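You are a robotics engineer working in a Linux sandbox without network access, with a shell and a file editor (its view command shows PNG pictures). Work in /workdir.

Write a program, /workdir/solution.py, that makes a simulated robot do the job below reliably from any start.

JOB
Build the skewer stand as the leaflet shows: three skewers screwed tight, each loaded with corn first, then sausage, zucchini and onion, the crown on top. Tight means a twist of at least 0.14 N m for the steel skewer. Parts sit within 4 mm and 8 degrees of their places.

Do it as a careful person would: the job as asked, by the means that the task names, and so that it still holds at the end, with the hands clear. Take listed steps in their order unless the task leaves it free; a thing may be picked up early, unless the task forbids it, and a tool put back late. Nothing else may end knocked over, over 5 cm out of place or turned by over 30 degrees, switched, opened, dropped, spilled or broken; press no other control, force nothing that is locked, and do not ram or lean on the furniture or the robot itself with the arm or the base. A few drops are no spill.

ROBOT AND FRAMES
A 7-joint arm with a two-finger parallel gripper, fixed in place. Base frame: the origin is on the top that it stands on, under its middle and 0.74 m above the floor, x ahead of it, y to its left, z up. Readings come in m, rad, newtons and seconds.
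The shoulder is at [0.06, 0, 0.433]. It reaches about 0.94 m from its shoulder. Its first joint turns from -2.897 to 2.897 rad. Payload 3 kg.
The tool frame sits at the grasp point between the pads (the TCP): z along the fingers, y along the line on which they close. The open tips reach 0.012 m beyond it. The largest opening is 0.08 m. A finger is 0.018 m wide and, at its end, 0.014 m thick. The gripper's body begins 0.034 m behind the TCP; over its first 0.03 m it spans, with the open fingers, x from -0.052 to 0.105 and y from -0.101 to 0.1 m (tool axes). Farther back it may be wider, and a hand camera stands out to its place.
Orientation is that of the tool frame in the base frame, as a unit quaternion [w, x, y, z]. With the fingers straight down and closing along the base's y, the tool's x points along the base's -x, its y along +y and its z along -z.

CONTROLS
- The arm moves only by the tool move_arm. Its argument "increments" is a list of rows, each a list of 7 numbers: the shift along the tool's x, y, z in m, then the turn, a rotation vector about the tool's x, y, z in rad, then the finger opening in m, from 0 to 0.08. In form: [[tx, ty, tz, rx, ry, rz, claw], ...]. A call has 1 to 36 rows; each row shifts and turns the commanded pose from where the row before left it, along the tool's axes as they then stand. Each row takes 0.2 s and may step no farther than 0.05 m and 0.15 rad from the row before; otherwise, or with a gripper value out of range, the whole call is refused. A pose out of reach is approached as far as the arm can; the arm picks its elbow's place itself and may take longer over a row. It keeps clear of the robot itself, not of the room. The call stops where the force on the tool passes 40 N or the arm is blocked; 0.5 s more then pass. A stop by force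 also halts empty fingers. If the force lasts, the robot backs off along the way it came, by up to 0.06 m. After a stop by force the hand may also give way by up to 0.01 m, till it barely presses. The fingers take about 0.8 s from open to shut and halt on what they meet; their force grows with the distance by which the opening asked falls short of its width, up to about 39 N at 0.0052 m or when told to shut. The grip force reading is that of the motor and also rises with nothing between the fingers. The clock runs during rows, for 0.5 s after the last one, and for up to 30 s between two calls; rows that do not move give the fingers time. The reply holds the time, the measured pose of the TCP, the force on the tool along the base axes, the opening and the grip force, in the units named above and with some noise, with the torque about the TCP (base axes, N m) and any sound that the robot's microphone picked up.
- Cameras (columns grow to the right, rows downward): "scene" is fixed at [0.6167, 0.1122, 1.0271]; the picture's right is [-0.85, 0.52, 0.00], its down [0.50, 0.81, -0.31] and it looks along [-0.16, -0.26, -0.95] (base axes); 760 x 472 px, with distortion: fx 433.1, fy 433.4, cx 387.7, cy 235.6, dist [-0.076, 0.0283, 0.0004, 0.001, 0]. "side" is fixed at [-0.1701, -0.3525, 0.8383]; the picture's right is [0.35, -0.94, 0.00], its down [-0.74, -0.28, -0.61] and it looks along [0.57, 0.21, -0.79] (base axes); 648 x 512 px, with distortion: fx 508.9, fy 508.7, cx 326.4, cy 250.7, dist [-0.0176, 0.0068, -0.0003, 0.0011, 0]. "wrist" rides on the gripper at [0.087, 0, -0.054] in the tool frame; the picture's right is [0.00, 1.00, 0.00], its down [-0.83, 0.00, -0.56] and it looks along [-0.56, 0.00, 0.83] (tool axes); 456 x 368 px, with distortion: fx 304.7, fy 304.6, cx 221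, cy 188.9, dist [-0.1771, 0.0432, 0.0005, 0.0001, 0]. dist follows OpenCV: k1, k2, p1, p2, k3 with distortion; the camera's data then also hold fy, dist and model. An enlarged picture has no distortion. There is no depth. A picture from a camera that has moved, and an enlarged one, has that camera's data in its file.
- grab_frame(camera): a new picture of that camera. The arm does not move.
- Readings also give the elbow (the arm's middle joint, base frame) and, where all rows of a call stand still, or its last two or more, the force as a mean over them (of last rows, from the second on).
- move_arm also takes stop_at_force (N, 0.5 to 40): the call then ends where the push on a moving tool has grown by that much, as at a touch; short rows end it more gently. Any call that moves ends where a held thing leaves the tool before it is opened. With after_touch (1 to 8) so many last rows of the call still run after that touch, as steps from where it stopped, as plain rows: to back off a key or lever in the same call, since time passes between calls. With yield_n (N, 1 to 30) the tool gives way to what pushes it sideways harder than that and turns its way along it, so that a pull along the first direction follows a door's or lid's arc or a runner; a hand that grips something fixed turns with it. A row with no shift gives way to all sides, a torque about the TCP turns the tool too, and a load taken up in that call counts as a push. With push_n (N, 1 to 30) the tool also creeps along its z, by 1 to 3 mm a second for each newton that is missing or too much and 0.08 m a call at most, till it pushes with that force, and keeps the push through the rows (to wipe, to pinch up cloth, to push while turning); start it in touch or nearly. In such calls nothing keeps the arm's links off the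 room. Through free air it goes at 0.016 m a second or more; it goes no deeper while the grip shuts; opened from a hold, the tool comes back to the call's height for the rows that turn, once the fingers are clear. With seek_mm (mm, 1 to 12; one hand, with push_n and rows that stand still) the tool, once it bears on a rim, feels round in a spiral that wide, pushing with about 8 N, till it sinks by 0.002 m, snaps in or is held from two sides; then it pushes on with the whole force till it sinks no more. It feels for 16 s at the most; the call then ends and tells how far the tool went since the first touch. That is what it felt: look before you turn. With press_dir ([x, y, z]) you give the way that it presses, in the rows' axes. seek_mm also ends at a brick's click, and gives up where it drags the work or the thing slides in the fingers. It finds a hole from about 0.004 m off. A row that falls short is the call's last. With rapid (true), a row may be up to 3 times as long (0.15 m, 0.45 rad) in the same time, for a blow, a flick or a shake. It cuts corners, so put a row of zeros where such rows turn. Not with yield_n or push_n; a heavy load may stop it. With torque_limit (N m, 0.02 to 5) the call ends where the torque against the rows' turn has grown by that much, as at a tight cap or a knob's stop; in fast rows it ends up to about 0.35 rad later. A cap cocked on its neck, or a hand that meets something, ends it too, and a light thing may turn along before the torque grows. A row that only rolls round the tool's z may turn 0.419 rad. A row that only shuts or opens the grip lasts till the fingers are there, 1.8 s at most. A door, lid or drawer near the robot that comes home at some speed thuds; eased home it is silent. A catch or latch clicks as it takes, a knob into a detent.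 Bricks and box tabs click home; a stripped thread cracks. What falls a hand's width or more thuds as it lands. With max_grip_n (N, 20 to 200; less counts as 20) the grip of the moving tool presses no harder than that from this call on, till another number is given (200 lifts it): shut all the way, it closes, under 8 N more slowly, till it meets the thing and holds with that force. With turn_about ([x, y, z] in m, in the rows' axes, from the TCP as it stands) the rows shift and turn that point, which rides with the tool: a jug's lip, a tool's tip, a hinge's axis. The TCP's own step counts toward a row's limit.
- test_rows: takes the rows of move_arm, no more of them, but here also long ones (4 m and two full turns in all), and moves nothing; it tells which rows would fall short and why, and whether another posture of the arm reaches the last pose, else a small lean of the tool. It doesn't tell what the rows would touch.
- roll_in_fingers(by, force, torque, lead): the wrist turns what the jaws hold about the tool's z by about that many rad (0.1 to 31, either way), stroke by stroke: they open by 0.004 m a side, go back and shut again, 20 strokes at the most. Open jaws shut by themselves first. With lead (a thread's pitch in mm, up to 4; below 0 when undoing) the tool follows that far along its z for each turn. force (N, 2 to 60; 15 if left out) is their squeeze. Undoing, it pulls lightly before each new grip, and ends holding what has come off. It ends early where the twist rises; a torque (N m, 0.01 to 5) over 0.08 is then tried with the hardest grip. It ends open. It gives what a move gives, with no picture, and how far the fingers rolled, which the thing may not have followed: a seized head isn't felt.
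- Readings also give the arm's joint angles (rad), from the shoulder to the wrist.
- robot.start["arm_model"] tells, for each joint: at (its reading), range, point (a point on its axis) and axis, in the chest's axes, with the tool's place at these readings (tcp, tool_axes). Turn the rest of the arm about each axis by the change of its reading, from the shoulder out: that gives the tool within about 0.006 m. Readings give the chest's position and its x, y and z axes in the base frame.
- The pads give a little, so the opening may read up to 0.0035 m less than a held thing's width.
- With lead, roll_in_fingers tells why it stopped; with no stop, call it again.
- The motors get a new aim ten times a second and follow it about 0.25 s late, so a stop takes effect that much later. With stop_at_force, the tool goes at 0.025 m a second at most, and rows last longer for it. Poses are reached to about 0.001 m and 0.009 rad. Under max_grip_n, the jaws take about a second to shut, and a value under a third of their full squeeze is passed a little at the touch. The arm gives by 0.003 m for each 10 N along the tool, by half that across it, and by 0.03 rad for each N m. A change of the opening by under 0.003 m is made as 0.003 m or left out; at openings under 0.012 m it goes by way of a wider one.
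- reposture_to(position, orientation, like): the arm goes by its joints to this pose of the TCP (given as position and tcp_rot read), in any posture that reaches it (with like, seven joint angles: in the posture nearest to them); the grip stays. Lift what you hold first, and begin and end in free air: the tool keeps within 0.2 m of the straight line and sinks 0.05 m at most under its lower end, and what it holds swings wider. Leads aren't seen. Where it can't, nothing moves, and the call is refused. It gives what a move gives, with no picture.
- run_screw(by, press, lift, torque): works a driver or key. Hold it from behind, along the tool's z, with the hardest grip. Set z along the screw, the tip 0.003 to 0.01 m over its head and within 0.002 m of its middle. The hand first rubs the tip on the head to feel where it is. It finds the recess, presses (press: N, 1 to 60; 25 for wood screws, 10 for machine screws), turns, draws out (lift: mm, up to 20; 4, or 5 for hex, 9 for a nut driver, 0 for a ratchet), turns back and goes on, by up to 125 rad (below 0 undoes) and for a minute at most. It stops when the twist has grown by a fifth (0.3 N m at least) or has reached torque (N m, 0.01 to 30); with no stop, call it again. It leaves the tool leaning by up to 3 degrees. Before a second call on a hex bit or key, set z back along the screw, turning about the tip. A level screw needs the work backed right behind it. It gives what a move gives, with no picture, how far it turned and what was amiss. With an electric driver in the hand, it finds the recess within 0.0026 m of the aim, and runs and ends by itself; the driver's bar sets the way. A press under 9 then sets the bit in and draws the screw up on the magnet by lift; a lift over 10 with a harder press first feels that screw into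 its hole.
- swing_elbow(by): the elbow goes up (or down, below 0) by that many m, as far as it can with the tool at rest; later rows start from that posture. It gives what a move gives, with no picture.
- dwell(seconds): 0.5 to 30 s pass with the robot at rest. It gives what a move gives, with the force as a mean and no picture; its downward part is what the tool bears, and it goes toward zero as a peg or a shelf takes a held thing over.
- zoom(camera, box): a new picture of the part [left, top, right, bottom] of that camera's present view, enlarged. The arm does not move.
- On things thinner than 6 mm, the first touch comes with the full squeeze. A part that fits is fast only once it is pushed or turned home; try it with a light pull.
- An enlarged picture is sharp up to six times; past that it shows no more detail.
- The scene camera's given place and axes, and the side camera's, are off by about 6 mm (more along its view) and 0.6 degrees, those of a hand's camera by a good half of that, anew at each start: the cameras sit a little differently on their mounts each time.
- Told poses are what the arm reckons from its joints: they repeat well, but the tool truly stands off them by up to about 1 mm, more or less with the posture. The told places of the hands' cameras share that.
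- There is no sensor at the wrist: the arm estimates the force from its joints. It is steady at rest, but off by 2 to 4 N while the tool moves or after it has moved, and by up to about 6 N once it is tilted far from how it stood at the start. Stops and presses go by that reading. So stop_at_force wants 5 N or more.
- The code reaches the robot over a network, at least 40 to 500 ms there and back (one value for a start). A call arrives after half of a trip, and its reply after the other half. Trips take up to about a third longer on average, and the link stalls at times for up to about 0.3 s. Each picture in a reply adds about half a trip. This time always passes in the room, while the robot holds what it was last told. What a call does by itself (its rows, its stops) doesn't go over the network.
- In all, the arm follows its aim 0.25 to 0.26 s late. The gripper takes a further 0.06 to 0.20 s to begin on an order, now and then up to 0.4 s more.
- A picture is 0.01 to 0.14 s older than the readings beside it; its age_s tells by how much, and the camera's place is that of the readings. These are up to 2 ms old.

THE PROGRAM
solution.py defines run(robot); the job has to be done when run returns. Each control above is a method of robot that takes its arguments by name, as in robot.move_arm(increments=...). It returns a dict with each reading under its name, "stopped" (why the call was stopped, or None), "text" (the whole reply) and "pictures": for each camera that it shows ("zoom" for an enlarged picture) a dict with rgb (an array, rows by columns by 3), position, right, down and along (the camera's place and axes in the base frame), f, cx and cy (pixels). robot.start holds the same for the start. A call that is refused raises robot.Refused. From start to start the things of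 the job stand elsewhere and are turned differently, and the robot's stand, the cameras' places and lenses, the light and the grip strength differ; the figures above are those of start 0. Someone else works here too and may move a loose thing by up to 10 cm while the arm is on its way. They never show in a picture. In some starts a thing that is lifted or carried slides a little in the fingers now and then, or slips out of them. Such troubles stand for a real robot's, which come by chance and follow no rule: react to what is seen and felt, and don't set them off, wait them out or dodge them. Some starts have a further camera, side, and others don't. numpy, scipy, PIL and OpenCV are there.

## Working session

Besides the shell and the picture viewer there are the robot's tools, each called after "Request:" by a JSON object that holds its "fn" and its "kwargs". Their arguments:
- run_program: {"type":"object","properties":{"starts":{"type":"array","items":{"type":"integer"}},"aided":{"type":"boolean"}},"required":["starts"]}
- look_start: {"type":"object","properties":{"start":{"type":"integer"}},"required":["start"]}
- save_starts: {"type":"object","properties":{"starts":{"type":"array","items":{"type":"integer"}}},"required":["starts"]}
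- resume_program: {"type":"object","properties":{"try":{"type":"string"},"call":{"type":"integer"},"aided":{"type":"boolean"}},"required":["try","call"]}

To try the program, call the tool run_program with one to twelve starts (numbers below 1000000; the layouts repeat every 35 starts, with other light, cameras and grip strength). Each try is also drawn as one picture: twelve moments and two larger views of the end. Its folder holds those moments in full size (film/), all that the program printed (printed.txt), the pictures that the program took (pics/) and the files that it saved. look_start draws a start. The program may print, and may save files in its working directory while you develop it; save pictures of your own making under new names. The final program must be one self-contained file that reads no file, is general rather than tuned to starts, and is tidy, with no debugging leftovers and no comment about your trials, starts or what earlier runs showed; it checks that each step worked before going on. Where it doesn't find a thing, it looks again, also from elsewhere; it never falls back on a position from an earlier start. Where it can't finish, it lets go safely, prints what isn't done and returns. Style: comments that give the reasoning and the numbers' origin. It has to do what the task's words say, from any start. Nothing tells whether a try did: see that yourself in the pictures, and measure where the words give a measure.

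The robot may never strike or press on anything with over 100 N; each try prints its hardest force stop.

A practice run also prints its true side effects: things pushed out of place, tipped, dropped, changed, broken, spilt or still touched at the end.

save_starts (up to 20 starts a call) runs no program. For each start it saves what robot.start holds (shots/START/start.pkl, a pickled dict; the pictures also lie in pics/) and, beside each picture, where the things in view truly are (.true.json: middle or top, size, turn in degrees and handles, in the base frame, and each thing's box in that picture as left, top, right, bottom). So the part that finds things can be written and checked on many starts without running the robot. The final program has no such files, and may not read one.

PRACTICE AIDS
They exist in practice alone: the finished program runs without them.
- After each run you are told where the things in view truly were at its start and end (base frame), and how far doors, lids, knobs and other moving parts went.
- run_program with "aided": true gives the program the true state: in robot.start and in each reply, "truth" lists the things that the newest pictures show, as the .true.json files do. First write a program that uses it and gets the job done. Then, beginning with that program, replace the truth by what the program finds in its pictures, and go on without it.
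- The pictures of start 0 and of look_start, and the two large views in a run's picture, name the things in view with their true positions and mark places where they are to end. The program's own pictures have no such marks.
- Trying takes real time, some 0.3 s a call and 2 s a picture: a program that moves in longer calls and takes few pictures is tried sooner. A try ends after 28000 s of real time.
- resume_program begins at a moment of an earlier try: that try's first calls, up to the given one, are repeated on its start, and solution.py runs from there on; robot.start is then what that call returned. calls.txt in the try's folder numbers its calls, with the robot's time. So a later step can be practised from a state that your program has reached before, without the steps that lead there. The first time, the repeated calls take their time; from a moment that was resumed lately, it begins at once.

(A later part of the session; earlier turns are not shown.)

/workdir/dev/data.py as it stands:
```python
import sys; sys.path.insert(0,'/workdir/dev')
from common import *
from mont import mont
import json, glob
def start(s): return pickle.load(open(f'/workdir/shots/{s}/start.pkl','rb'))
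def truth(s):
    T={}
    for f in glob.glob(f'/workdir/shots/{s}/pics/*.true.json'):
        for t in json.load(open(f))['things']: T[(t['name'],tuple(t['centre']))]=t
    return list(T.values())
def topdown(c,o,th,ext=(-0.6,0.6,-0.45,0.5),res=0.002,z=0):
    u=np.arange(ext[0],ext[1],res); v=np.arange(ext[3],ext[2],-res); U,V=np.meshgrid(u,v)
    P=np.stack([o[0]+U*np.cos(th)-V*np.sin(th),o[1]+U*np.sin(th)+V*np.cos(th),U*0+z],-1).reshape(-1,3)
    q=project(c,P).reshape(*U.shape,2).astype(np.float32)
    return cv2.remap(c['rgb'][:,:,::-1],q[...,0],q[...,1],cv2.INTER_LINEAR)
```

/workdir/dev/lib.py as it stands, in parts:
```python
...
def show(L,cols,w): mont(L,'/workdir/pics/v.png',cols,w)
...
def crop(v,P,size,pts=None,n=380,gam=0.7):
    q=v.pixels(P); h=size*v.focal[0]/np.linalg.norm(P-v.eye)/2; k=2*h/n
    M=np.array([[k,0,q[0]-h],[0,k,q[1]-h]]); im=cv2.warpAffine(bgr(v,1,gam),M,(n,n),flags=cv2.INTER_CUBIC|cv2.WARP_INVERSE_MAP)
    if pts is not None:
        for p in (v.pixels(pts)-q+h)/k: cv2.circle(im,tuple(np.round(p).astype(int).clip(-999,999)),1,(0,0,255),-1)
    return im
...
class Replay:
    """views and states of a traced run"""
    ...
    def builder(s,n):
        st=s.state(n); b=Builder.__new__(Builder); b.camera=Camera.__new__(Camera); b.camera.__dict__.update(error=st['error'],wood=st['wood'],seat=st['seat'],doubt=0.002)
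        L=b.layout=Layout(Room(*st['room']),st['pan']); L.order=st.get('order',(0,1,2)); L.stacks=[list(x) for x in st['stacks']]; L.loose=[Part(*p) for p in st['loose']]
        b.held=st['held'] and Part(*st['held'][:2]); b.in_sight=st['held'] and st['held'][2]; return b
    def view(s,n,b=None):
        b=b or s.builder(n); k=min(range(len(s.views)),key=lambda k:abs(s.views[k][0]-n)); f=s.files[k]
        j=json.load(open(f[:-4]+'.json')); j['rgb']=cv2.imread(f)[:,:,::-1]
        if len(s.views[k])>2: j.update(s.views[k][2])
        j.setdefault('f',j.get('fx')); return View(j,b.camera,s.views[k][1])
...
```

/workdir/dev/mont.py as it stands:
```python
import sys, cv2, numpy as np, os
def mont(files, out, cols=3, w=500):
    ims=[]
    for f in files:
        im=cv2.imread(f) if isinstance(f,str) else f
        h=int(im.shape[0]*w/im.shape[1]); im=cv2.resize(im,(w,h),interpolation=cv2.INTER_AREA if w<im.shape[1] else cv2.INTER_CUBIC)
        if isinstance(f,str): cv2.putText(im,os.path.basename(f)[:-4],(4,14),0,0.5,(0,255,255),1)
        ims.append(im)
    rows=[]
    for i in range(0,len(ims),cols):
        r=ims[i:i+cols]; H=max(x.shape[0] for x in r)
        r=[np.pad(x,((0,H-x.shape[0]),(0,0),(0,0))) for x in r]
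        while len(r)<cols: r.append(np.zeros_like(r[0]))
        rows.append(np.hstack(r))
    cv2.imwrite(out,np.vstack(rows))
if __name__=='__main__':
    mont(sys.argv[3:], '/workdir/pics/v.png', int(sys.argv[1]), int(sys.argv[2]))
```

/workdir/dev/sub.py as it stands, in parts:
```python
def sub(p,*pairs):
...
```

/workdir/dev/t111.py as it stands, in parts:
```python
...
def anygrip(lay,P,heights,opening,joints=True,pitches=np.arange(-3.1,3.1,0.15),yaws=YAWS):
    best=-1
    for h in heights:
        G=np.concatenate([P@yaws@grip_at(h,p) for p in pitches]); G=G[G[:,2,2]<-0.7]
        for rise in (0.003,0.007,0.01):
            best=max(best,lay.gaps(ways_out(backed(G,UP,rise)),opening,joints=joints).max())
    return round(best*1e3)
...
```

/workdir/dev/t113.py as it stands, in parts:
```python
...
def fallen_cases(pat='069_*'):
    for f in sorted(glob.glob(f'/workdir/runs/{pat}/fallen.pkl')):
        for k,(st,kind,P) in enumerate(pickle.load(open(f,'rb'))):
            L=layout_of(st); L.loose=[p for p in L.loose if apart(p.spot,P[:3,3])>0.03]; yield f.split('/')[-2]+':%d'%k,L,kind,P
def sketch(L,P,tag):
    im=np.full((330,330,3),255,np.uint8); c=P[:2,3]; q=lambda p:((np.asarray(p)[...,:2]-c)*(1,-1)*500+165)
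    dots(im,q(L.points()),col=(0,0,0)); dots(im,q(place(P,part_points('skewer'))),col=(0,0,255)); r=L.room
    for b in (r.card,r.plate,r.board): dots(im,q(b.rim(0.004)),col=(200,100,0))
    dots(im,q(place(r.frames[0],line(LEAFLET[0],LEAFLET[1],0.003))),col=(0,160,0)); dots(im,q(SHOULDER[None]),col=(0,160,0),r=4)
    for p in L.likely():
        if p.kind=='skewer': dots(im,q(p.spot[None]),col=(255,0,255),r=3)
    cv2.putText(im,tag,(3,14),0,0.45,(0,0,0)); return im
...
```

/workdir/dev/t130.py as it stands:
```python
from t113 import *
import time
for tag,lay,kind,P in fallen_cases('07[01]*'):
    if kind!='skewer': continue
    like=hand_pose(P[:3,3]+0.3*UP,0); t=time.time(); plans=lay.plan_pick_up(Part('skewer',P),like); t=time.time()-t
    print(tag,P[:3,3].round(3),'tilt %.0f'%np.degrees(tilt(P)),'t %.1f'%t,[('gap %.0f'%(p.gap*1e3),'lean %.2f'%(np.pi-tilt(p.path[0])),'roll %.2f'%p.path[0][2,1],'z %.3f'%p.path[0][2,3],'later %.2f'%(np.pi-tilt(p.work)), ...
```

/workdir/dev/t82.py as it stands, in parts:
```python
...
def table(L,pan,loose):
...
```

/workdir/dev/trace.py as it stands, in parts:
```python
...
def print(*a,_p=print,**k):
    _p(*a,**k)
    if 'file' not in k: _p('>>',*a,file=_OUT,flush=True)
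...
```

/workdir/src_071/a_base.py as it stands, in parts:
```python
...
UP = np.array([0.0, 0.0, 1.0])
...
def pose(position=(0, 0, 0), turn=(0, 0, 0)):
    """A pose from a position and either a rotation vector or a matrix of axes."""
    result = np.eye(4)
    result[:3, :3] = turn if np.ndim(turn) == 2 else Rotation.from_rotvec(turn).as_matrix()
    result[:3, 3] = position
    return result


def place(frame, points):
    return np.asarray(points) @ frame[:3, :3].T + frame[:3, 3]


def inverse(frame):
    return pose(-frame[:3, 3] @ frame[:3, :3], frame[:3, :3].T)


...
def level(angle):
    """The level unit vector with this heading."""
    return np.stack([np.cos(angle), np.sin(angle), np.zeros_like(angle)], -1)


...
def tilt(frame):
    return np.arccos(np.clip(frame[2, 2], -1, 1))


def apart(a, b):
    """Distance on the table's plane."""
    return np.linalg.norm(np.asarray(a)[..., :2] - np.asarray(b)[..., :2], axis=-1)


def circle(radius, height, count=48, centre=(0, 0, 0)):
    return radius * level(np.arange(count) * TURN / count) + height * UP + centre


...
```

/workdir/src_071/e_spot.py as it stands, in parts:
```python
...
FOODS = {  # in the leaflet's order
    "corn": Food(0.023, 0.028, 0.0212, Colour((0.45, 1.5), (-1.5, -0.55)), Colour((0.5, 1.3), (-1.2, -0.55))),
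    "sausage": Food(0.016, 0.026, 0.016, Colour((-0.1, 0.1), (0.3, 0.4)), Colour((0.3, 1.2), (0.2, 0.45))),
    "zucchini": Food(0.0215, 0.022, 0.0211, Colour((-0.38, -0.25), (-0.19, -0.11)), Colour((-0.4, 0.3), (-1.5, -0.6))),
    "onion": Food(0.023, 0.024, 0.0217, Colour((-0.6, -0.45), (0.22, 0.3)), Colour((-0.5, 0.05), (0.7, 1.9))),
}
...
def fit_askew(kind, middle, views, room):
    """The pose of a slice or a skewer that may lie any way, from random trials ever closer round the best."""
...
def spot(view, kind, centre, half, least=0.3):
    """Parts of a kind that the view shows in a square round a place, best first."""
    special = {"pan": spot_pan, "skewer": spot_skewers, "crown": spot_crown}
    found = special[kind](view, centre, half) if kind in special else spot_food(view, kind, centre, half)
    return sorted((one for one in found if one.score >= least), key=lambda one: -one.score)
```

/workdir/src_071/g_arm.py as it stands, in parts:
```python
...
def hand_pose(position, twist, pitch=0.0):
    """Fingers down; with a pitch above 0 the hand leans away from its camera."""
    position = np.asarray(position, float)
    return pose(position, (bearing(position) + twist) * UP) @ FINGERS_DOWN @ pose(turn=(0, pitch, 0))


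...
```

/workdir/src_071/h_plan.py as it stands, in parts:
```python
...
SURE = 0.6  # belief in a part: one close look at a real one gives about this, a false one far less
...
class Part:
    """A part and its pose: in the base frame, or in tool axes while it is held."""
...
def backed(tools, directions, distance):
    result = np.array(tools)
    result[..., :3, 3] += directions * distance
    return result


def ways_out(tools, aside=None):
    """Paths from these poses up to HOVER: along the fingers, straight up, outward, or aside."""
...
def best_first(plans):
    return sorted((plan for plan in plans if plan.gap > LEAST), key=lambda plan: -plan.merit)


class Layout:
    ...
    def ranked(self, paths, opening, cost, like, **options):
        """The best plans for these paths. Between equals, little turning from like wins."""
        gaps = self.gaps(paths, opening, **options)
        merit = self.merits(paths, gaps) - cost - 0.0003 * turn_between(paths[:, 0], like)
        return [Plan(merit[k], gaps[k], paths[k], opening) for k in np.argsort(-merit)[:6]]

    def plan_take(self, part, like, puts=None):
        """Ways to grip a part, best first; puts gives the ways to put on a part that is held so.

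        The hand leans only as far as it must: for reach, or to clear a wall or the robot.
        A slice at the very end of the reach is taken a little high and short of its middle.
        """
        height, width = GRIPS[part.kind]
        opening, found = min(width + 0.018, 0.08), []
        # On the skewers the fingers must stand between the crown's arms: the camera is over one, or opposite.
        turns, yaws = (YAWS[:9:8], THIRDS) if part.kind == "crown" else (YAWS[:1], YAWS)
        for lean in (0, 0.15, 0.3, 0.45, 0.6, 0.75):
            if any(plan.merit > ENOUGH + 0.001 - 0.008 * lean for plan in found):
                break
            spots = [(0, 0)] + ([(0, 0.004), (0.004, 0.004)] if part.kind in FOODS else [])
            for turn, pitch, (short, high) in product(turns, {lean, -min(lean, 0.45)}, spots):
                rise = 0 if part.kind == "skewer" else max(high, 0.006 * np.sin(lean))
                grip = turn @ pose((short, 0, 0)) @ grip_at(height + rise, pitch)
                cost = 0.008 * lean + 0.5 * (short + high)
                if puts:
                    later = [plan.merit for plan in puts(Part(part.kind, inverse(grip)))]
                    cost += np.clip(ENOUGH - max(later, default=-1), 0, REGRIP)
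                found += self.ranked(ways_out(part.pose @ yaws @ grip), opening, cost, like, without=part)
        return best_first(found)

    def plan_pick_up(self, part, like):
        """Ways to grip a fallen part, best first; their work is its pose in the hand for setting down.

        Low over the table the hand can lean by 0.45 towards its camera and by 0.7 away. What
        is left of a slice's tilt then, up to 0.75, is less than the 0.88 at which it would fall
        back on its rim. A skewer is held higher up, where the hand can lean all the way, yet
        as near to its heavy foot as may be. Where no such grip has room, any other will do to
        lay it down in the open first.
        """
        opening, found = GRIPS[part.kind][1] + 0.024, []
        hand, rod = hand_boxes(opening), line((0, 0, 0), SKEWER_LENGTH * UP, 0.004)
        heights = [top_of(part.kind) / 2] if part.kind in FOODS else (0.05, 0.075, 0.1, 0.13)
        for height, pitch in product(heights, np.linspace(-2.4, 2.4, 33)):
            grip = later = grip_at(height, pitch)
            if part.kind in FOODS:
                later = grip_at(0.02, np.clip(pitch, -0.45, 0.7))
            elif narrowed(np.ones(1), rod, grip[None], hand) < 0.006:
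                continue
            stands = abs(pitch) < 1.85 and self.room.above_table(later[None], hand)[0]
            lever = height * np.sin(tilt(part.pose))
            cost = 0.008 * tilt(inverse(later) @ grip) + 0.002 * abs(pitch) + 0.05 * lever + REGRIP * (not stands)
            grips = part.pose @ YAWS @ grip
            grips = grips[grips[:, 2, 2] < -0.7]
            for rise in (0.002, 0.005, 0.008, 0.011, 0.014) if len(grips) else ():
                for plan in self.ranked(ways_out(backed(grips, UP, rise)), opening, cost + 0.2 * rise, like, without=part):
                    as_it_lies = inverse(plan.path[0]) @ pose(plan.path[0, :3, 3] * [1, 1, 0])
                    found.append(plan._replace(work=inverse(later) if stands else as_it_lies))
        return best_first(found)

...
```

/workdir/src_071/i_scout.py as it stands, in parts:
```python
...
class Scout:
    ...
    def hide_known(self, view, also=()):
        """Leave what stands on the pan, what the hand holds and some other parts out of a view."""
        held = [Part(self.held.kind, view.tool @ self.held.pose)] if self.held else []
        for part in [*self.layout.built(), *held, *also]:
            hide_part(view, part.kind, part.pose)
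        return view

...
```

```bash
cd /workdir && python3 - <<'E'
import sys; sys.path.insert(0,'dev')
from sub import sub
sub('src/h_plan.py',
"""            grips = grips[grips[:, 2, 2] < -0.7]
""","""            # A thin rod lies so low that both fingertips must get right down to the table.
            grips = grips[(grips[:, 2, 2] < -0.7) & (abs(grips[:, 2, 1]) < (1 if part.kind in FOODS else 0.14))]
""")
E
cd dev && OMP_NUM_THREADS=1 python3 t130.py | awk '{print}' | cut -c1-150
```

```text
070_start120:0 [ 0.345 -0.248  0.014] tilt 94 t 1.9 [('gap 3', 'lean 0.31', 'roll 0.06', 'z 0.021', 'later 0.31', 'h 0.049')]
070_start120:1 [ 0.103 -0.382  0.018] tilt 96 t 2.7 [('gap 13', 'lean 0.04', 'roll -0.03', 'z 0.021', 'later 1.65', 'h 0.074')]
070_start120:2 [0.454 0.243 0.023] tilt 99 t 2.1 [('gap 18', 'lean 0.09', 'roll -0.05', 'z 0.018', 'later 0.09', 'h 0.050')]
070_start120:3 [0.376 0.281 0.023] tilt 98 t 3.2 [('gap 19', 'lean 0.36', 'roll 0.05', 'z 0.018', 'later 1.35', 'h 0.050')]
070_start121:0 [0.444 0.04  0.016] tilt 96 t 2.4 [('gap 8', 'lean 0.48', 'roll -0.07', 'z 0.019', 'later 1.20', 'h 0.049')]
070_start122:0 [ 0.441 -0.109  0.016] tilt 95 t 2.5 [('gap 10', 'lean 0.62', 'roll 0.08', 'z 0.023', 'later 1.05', 'h 0.074')]
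070_start122:1 [ 0.45  -0.129  0.014] tilt 95 t 2.1 [('gap 13', 'lean 0.61', 'roll 0.10', 'z 0.020', 'later 1.05', 'h 0.099')]
070_start122:2 [ 0.411 -0.212  0.019] tilt 97 t 2.3 [('gap 13', 'lean 0.64', 'roll 0.01', 'z 0.018', 'later 1.05', 'h 0.074')]
070_start123:0 [ 0.128 -0.417  0.025] tilt 97 t 2.4 [('gap 10', 'lean 0.65', 'roll 0.08', 'z 0.020', 'later 1.05', 'h 0.129')]
070_start123:1 [ 0.064 -0.485  0.018] tilt 96 t 2.8 [('gap 19', 'lean 0.48', 'roll -0.09', 'z 0.021', 'later 1.20', 'h 0.049')]
070_start123:2 [ 0.265 -0.355  0.024] tilt 87 t 3.9 [('gap 13', 'lean 0.48', 'roll -0.08', 'z 0.030', 'later 1.05', 'h 0.075')]
070_start123:3 [ 0.467 -0.098  0.019] tilt 95 t 3.4 [('gap 30', 'lean 0.48', 'roll 0.14', 'z 0.022', 'later 1.20', 'h 0.049')]
070_start123:4 [ 0.585 -0.122  0.026] tilt 100 t 2.4 [('gap 21', 'lean 0.10', 'roll -0.04', 'z 0.020', 'later 0.10', 'h 0.050')]
070_start123:5 [ 0.544 -0.052  0.014] tilt 94 t 2.9 [('gap 21', 'lean 0.30', 'roll 0.06', 'z 0.018', 'later 1.35', 'h 0.049')]
070_start124:0 [0.446 0.014 0.021] tilt 89 t 3.7 [('gap 24', 'lean 0.13', 'roll -0.07', 'z 0.025', 'later 1.65', 'h 0.100')]
070_start124:1 [ 0.424 -0.085  0.017] tilt 96 t 2.2 [('gap 14', 'lean 0.16', 'roll 0.09', 'z 0.020', 'later 0.16', 'h 0.049')]
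070_start124:2 [ 0.435 -0.354  0.011] tilt 92 t 1.9 [('gap 17', 'lean 0.07', 'roll 0.05', 'z 0.018', 'later 0.07', 'h 0.050')]
070_start124:3 [ 0.433 -0.358  0.011] tilt 94 t 1.8 [('gap 11', 'lean 0.15', 'roll -0.07', 'z 0.017', 'later 1.50', 'h 0.129')]
070_start124:4 [ 0.33  -0.057  0.012] tilt 94 t 1.9 [('gap 13', 'lean 0.30', 'roll -0.07', 'z 0.020', 'later 0.30', 'h 0.049')]
070_start124:5 [0.283 0.244 0.018] tilt 95 t 3.1 [('gap 21', 'lean 0.46', 'roll 0.07', 'z 0.019', 'later 1.20', 'h 0.050')]
070_start124:6 [ 0.438 -0.35   0.01 ] tilt 94 t 1.7 [('gap 21', 'lean 0.08', 'roll 0.08', 'z 0.016', 'later 1.65', 'h 0.074')]
070_start124:7 [ 0.435 -0.345  0.013] tilt 93 t 1.9 [('gap 17', 'lean 0.08', 'roll 0.08', 'z 0.016', 'later 1.65', 'h 0.075')]
070_start124:8 [0.45  0.094 0.022] tilt 90 t 3.1 [('gap 9', 'lean 0.52', 'roll -0.03', 'z 0.024', 'later 1.05', 'h 0.100')]
070_start125:0 [ 0.136 -0.333  0.017] tilt 96 t 2.2 [('gap 13', 'lean 0.02', 'roll -0.01', 'z 0.014', 'later 0.02', 'h 0.050')]
070_start125:1 [-0.029 -0.384  0.017] tilt 96 t 2.3 [('gap 28', 'lean 0.35', 'roll 0.11', 'z 0.019', 'later 1.35', 'h 0.049')]
070_start125:2 [ 0.157 -0.385  0.017] tilt 96 t 1.9 []
070_start125:3 [-0.014 -0.407  0.021] tilt 97 t 2.3 [('gap 28', 'lean 0.06', 'roll 0.04', 'z 0.017', 'later 1.65', 'h 0.074')]
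070_start126:0 [ 0.272 -0.378  0.008] tilt 0 t 8.6 [('gap 30', 'lean 0.30', 'roll 0.00', 'z 0.140', 'later 0.30', 'h 0.132')]
070_start126:1 [ 0.172 -0.433  0.017] tilt 96 t 2.3 [('gap 3', 'lean 0.17', 'roll 0.11', 'z 0.018', 'later 1.80', 'h 0.129')]
070_start126:2 [ 0.467 -0.06   0.018] tilt 96 t 2.6 [('gap 30', 'lean 0.06', 'roll 0.06', 'z 0.018', 'later 1.65', 'h 0.074')]
070_start127:0 [ 0.479 -0.004  0.025] tilt 95 t 3.2 [('gap 30', 'lean 0.76', 'roll -0.03', 'z 0.025', 'later 0.90', 'h 0.129')]
070_start127:1 [0.378 0.344 0.019] tilt 96 t 3.0 [('gap 21', 'lean 0.34', 'roll -0.04', 'z 0.019', 'later 1.35', 'h 0.049')]
071_start128:0 [ 0.217 -0.32   0.023] tilt 90 t 3.9 [('gap 18', 'lean 0.22', 'roll -0.03', 'z 0.026', 'later 1.35', 'h 0.075')]
071_start128:1 [ 0.228 -0.37   0.008] tilt 0 t 8.5 [('gap 30', 'lean 0.30', 'roll 0.00', 'z 0.140', 'later 0.30', 'h 0.132')]
071_start129:0 [ 0.17  -0.288  0.02 ] tilt 98 t 2.4 [('gap 6', 'lean 0.50', 'roll 0.00', 'z 0.027', 'later 1.20', 'h 0.048')]
071_start129:1 [-0.131 -0.354  0.039] tilt 105 t 4.1 [('gap 21', 'lean 0.78', 'roll 0.01', 'z 0.022', 'later 1.05', 'h 0.074')]
071_start129:2 [ 0.041 -0.292  0.015] tilt 96 t 2.3 [('gap 30', 'lean 0.06', 'roll 0.05', 'z 0.016', 'later 1.65', 'h 0.074')]
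071_start129:3 [0.468 0.045 0.007] tilt 92 t 1.8 [('gap 29', 'lean 0.12', 'roll 0.06', 'z 0.016', 'later 1.50', 'h 0.129')]
071_start129:4 [ 0.137 -0.345  0.015] tilt 95 t 2.0 [('gap 27', 'lean 0.32', 'roll 0.07', 'z 0.020', 'later 1.35', 'h 0.074')]
071_start130:0 [0.409 0.319 0.018] tilt 97 t 2.4 [('gap 12', 'lean 0.12', 'roll -0.11', 'z 0.023', 'later 0.12', 'h 0.049')]
071_start130:1 [0.432 0.311 0.018] tilt 97 t 1.9 [('gap 2', 'lean 0.41', 'roll -0.10', 'z 0.026', 'later 0.41', 'h 0.048')]
071_start130:2 [0.442 0.303 0.009] tilt 93 t 1.6 []
071_start131:0 [ 0.243 -0.323  0.014] tilt 95 t 2.0 []
071_start131:1 [ 0.259 -0.413  0.013] tilt 93 t 2.3 [('gap 14', 'lean 0.72', 'roll 0.04', 'z 0.020', 'later 0.90', 'h 0.129')]
071_start131:2 [ 0.11  -0.354  0.017] tilt 96 t 2.8 [('gap 30', 'lean 0.48', 'roll 0.05', 'z 0.019', 'later 1.20', 'h 0.049')]
071_start131:3 [ 0.241 -0.329  0.02 ] tilt 98 t 2.8 [('gap 11', 'lean 0.06', 'roll -0.03', 'z 0.015', 'later 1.65', 'h 0.074')]
071_start131:4 [ 0.286 -0.358  0.016] tilt 97 t 2.3 [('gap 13', 'lean 0.14', 'roll -0.13', 'z 0.022', 'later 0.14', 'h 0.049')]
071_start132:0 [ 0.436 -0.123  0.016] tilt 95 t 2.5 [('gap 14', 'lean 0.44', 'roll -0.04', 'z 0.020', 'later 0.44', 'h 0.049')]
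071_start132:1 [0.348 0.31  0.018] tilt 97 t 2.9 [('gap 30', 'lean 0.19', 'roll -0.05', 'z 0.017', 'later 1.50', 'h 0.074')]
071_start133:0 [ 0.161 -0.366  0.019] tilt 0 t 9.5 [('gap 30', 'lean 0.30', 'roll 0.00', 'z 0.151', 'later 0.30', 'h 0.132')]
071_start133:1 [-0.084 -0.36   0.017] tilt 96 t 2.5 [('gap 21', 'lean 0.32', 'roll -0.02', 'z 0.017', 'later 0.32', 'h 0.049')]
071_start133:2 [-0.078 -0.335  0.015] tilt 95 t 2.6 [('gap 29', 'lean 0.31', 'roll 0.02', 'z 0.018', 'later 0.31', 'h 0.049')]
071_start133:3 [-0.092 -0.283  0.012] tilt 94 t 2.3 [('gap 30', 'lean 0.60', 'roll 0.01', 'z 0.017', 'later 1.05', 'h 0.074')]
071_start134:0 [ 0.215 -0.324  0.008] tilt 0 t 9.7 [('gap 30', 'lean 0.30', 'roll 0.00', 'z 0.140', 'later 0.30', 'h 0.132')]
071_start134:1 [-0.029 -0.418  0.022] tilt 97 t 3.5 [('gap 29', 'lean 0.50', 'roll 0.07', 'z 0.020', 'later 1.20', 'h 0.049')]
071_start135:0 [ 0.237 -0.39   0.025] tilt 92 t 3.8 [('gap 8', 'lean 0.28', 'roll 0.10', 'z 0.023', 'later 1.35', 'h 0.100')]
071_start135:1 [ 0.428 -0.155  0.015] tilt 95 t 3.3 [('gap 30', 'lean 0.77', 'roll -0.00', 'z 0.017', 'later 0.90', 'h 0.129')]
```

```bash
cd /workdir && python3 - <<'E'
import sys; sys.path.insert(0,'dev')
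from sub import sub
sub('src/h_plan.py',
("            # A thin rod lies so low","        return best_first(found)\n\n    def best_pull"),
"""            grips = grips[grips[:, 2, 2] < -0.7]
            for rise in (0.002, 0.005, 0.008, 0.011, 0.014) if len(grips) else ():
                paths = ways_out(backed(grips, UP, rise))
                # A rod lies so low that both fingertips must get down to the table: the jaws had better be level.
                rolled = (abs(paths[:, 0, 2, 1]) - 0.1).clip(0) * (part.kind == "skewer")
                for plan in self.ranked(paths, opening, cost + 0.2 * rise + 0.1 * rolled, like, without=part):
                    as_it_lies = inverse(plan.path[0]) @ pose(plan.path[0, :3, 3] * [1, 1, 0])
                    found.append(plan._replace(work=inverse(later) if stands else as_it_lies))
""")
E
cat > dev/t131.py <<'E'
from t113 import *
I=[]
for tag,lay,kind,P in fallen_cases('07[01]*'):
    if tag not in ('070_start125:2','071_start130:2','071_start131:0','070_start120:0','071_start130:1','070_start126:1'): continue
    like=hand_pose(P[:3,3]+0.3*UP,0); plans=lay.plan_pick_up(Part('skewer',P),like)
    a=[(round(p.gap*1e3),round(p.path[0][2,1],2)) for p in plans[:1]]
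    b=anygrip(lay,P,(0.05,0.075,0.1),0.02); c=anygrip(lay,P,(0.009,),0.045); d=anygrip(lay,P,(0.03,0.145),0.02); e=anygrip(lay,P,(0.05,0.075,0.1),0.02,joints=False)
    print(tag,P[:3,3].round(3),'tilt %.0f'%np.degrees(tilt(P)),'direct',a,'rod',b,'foot',c,'ends',d,'nojoints',e)
    I.append(sketch(lay,P,tag))
show(I,3,330)
E
cd dev && OMP_NUM_THREADS=1 python3 t131.py
```

```text
070_start120:0 [ 0.345 -0.248  0.014] tilt 94 direct [(3, np.float64(0.06))] rod 1 foot 23 ends 14 nojoints 8
070_start125:2 [ 0.157 -0.385  0.017] tilt 96 direct [(5, np.float64(-0.21))] rod 2 foot 13 ends 8 nojoints 14
070_start126:1 [ 0.172 -0.433  0.017] tilt 96 direct [(3, np.float64(0.11))] rod 7 foot 12 ends 14 nojoints 7
071_start130:1 [0.432 0.311 0.018] tilt 97 direct [(2, np.float64(-0.1))] rod 11 foot 18 ends 15 nojoints 11
071_start130:2 [0.442 0.303 0.009] tilt 93 direct [] rod -19 foot -3 ends -10 nojoints -19
071_start131:0 [ 0.243 -0.323  0.014] tilt 95 direct [] rod -5 foot 2 ends -3 nojoints -5
```

View /workdir/pics/v.png

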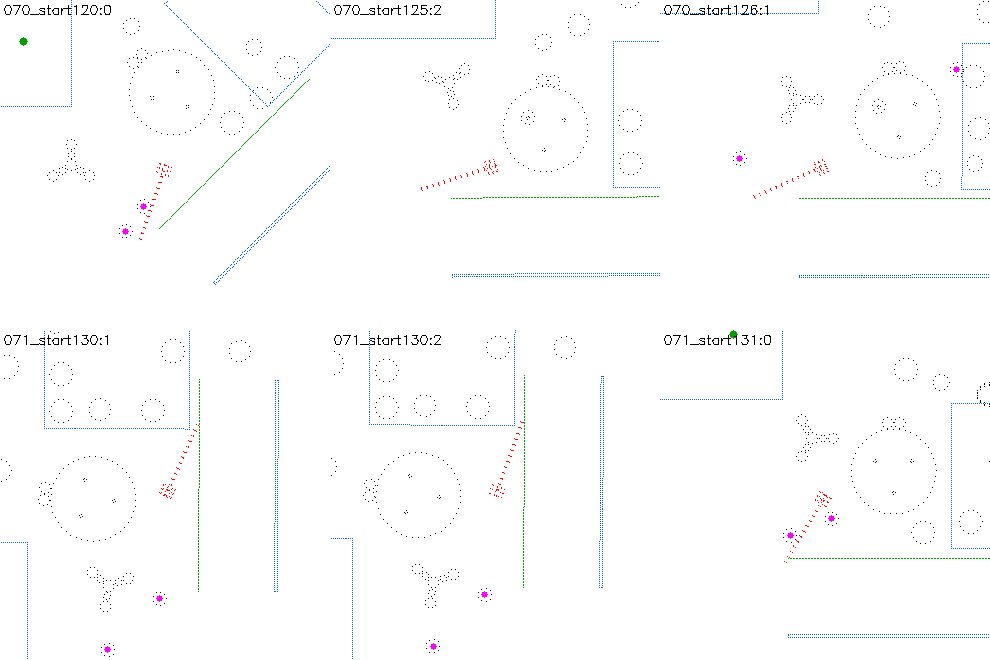

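```bash
cd /workdir && cat dev/t122.py | head -40; grep -n "examine\|>>\|heard\|! " runs/071_start134/trace.txt | tail -40
```

```text
from lib import *
import re,time
from multiprocessing import Pool
def job(s):
    R=Replay(f'069_start{s}'); out=[]
    T=[l for l in open(R.dir+'/trace.txt') if 'examine' in l]
    for l in T[:30]:
        n=int(l.split('/')[0]); m=np.array([float(x) for x in re.search(r'\[(.*?)\]',l).group(1).split()])
        b=R.builder(n); ns=[v[0] for v in R.views if v[0]<=n][-3:]
        others=[p for p in b.layout.loose if p.belief>=SURE and apart(p.spot,m)>0.03]
        V=[b.hide_known(R.view(k,b),others) for k in ns]
        up=fit(skewer_shape,pose(m*[1,1,0]+0.008*UP),V,(0.007,0.007,0.008,0,0,0),0.02)
        for v in V: v.hide(b.layout.room.board.corners)
        t=time.time(); f=fit_askew('skewer',m,V); t=time.time()-t
        one=fit_askew('skewer',m,V[:1])
        out.append('%d %4d %s up %.2f/%d %s | askew %.2f/%d tilt %.0f %s one %.2f/%d  t %.1f'%(s,n,m[:2],up.support,up.count,up.pose[:3,3].round(3),f.support,f.count,np.degrees(tilt(f.pose)),f.pose[:3,3].round(3),one.support,one.count,t))
    return out
with Pool(2) as p:
    for o in p.map(job,range(112,120),1): print('\n'.join(o))
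6:68/115   !  heard: thud z 0.2908 F [-1.0, 0.1, 0.3]
7:>> Try 1 to screw on skewer 1 failed: dropped on purpose at 5 of 11
8:77/135   examine skewer [ 0.214 -0.324  0.014] (array([ 0.215, -0.324,  0.008]), 'tilt 0', 'true-est [0.8 0.1 0.1] tilt 0')
11:87/170   ! stopped in row 23: touch z 0.132 F [0.7, 0.8, 0.5]
18:105/220   examine skewer [ 0.512 -0.121  0.009] None
24:127/256   ! stopped in row 15: touch z 0.1534 F [0.1, -0.1, -2.9]
30:144/313   !  heard: thud z 0.3308 F [0.0, 0.0, 2.0]
31:>> Try 1 to screw on skewer 2 failed: dropped on purpose at 3 of 17
32:153/338   examine skewer [-0.038 -0.433  0.014] (array([-0.029, -0.418,  0.022]), 'tilt 97', 'true-est [303.1 190.8  80.2] tilt 0')
34:157/362   ! stopped in row 6: touch z 0.0167 F [0.3, 1.4, 0.9]
37:165/386   ! stopped in row 25: touch z 0.0487 F [2.1, 0.7, -0.1]
39:175/411   examine skewer [-0.039 -0.39   0.009] None
45:200/451   ! stopped in row 13: touch z 0.1529 F [0.7, 1.8, 1.1]
52:220/514   ! stopped in row 16: touch z 0.1539 F [-1.1, 0.6, -0.4]
58:237/572   !  heard: thud z 0.2108 F [-0.1, 0.7, 1.1]
59:>> Try 1 to put corn on skewer 1 failed: dropped on purpose at 3 of 8
60:246/599   examine corn [ 0.349 -0.305  0.023] None
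63:263/648   examine corn [-0.125 -0.442  0.023] None
73:322/788   !  heard: thud z 0.146 F [-0.7, 1.0, 1.0]
81:341/818   !  heard: thud z 0.1457 F [-1.3, 1.4, 1.7]
84:356/854   examine corn [ 0.35  -0.306  0.023] None
85:370/897   examine corn [-0.127 -0.441  0.023] None
89:>> Try 1 to put corn on skewer 3 failed: no corn is to be seen
92:412/1002   examine corn [ 0.349 -0.307  0.023] None
98:432/1066   examine corn [-0.126 -0.44   0.023] None
100:>> Try 2 to put corn on skewer 3 failed: no corn is to be seen
103:472/1165   examine corn [ 0.349 -0.304  0.023] None
106:489/1218   examine corn [-0.126 -0.441  0.023] None
110:>> Try 3 to put corn on skewer 3 failed: no corn is to be seen
113:531/1324   examine corn [ 0.35  -0.305  0.023] None
117:548/1375   examine corn [-0.126 -0.441  0.023] None
123:>> Try 4 to put corn on skewer 3 failed: no corn is to be seen
124:>> FAILED put corn on skewer 3
```

```bash
cd /workdir && cat > dev/t132.py <<'E'
from lib import *
R=Replay('071_start134'); I=[]
for n in (246,356,412):
    m=np.array([0.349,-0.305,0.023]); b=R.builder(n); ns=[v[0] for v in R.views if v[0]<=n][-3:]
    others=[p for p in b.layout.loose if p.belief>=SURE and apart(p.spot,m)>0.03]
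    V=[b.hide_known(R.view(k,b),others) for k in ns]
    f=fit_askew('corn',m,V,b.layout.room)
    print(n,ns,f.support,f.count,np.degrees(tilt(f.pose)),f.pose[:3,3],b.layout.pan[:3,3],[ (p.kind,p.spot.round(3),p.belief) for p in b.layout.loose if apart(p.spot,m)<0.05])
    for v in V:
        I.append(crop(v,m,0.2,place(f.pose,np.vstack([circle(0.023,0,16),circle(0.023,0.028,16)])),n=300))
print([t for t in R.calls[245][10] or [] if 'corn' in t['name']])
show(I,3,330)
E
cd dev && OMP_NUM_THREADS=1 python3 t132.py
```

```text
246 [242, 244, 246] 0.6565105755472983 101.3228669976769 8.148280589251078 [ 0.3463 -0.3027  0.0197] [ 0.277  -0.3152  0.    ] []
356 [352, 354, 356] 0.6371647593133968 100.53061785977233 9.310336723291726 [ 0.3467 -0.303   0.0202] [ 0.2775 -0.3154  0.    ] []
412 [408, 410, 412] 0.6398560799212868 101.50104068997663 10.63785403266594 [ 0.3474 -0.3019  0.0214] [ 0.2772 -0.3154  0.    ] []
[{'name': 'corn wheel', 'centre': [0.347, -0.029, 0.014], 'size': [0.046, 0.044, 0.028], 'yaw': 61.0, 'tilt': 0, 'foot_top_z': [0.0, 0.028]}, {'name': 'corn wheel', 'centre': [0.347, -0.303, 0.033], 'size': [0.046, 0.044, 0.028], 'yaw': 41.0, 'tilt': 19, 'foot_top_z': [0.01, 0.056]}, {'name': 'corn wheel', 'centre': [0.591, -0.246, 0.023], 'size': [0.046, 0.044, 0.028], 'yaw': -15.0, 'tilt': 0, 'foot_top_z': [0.009, 0.037]}]
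```

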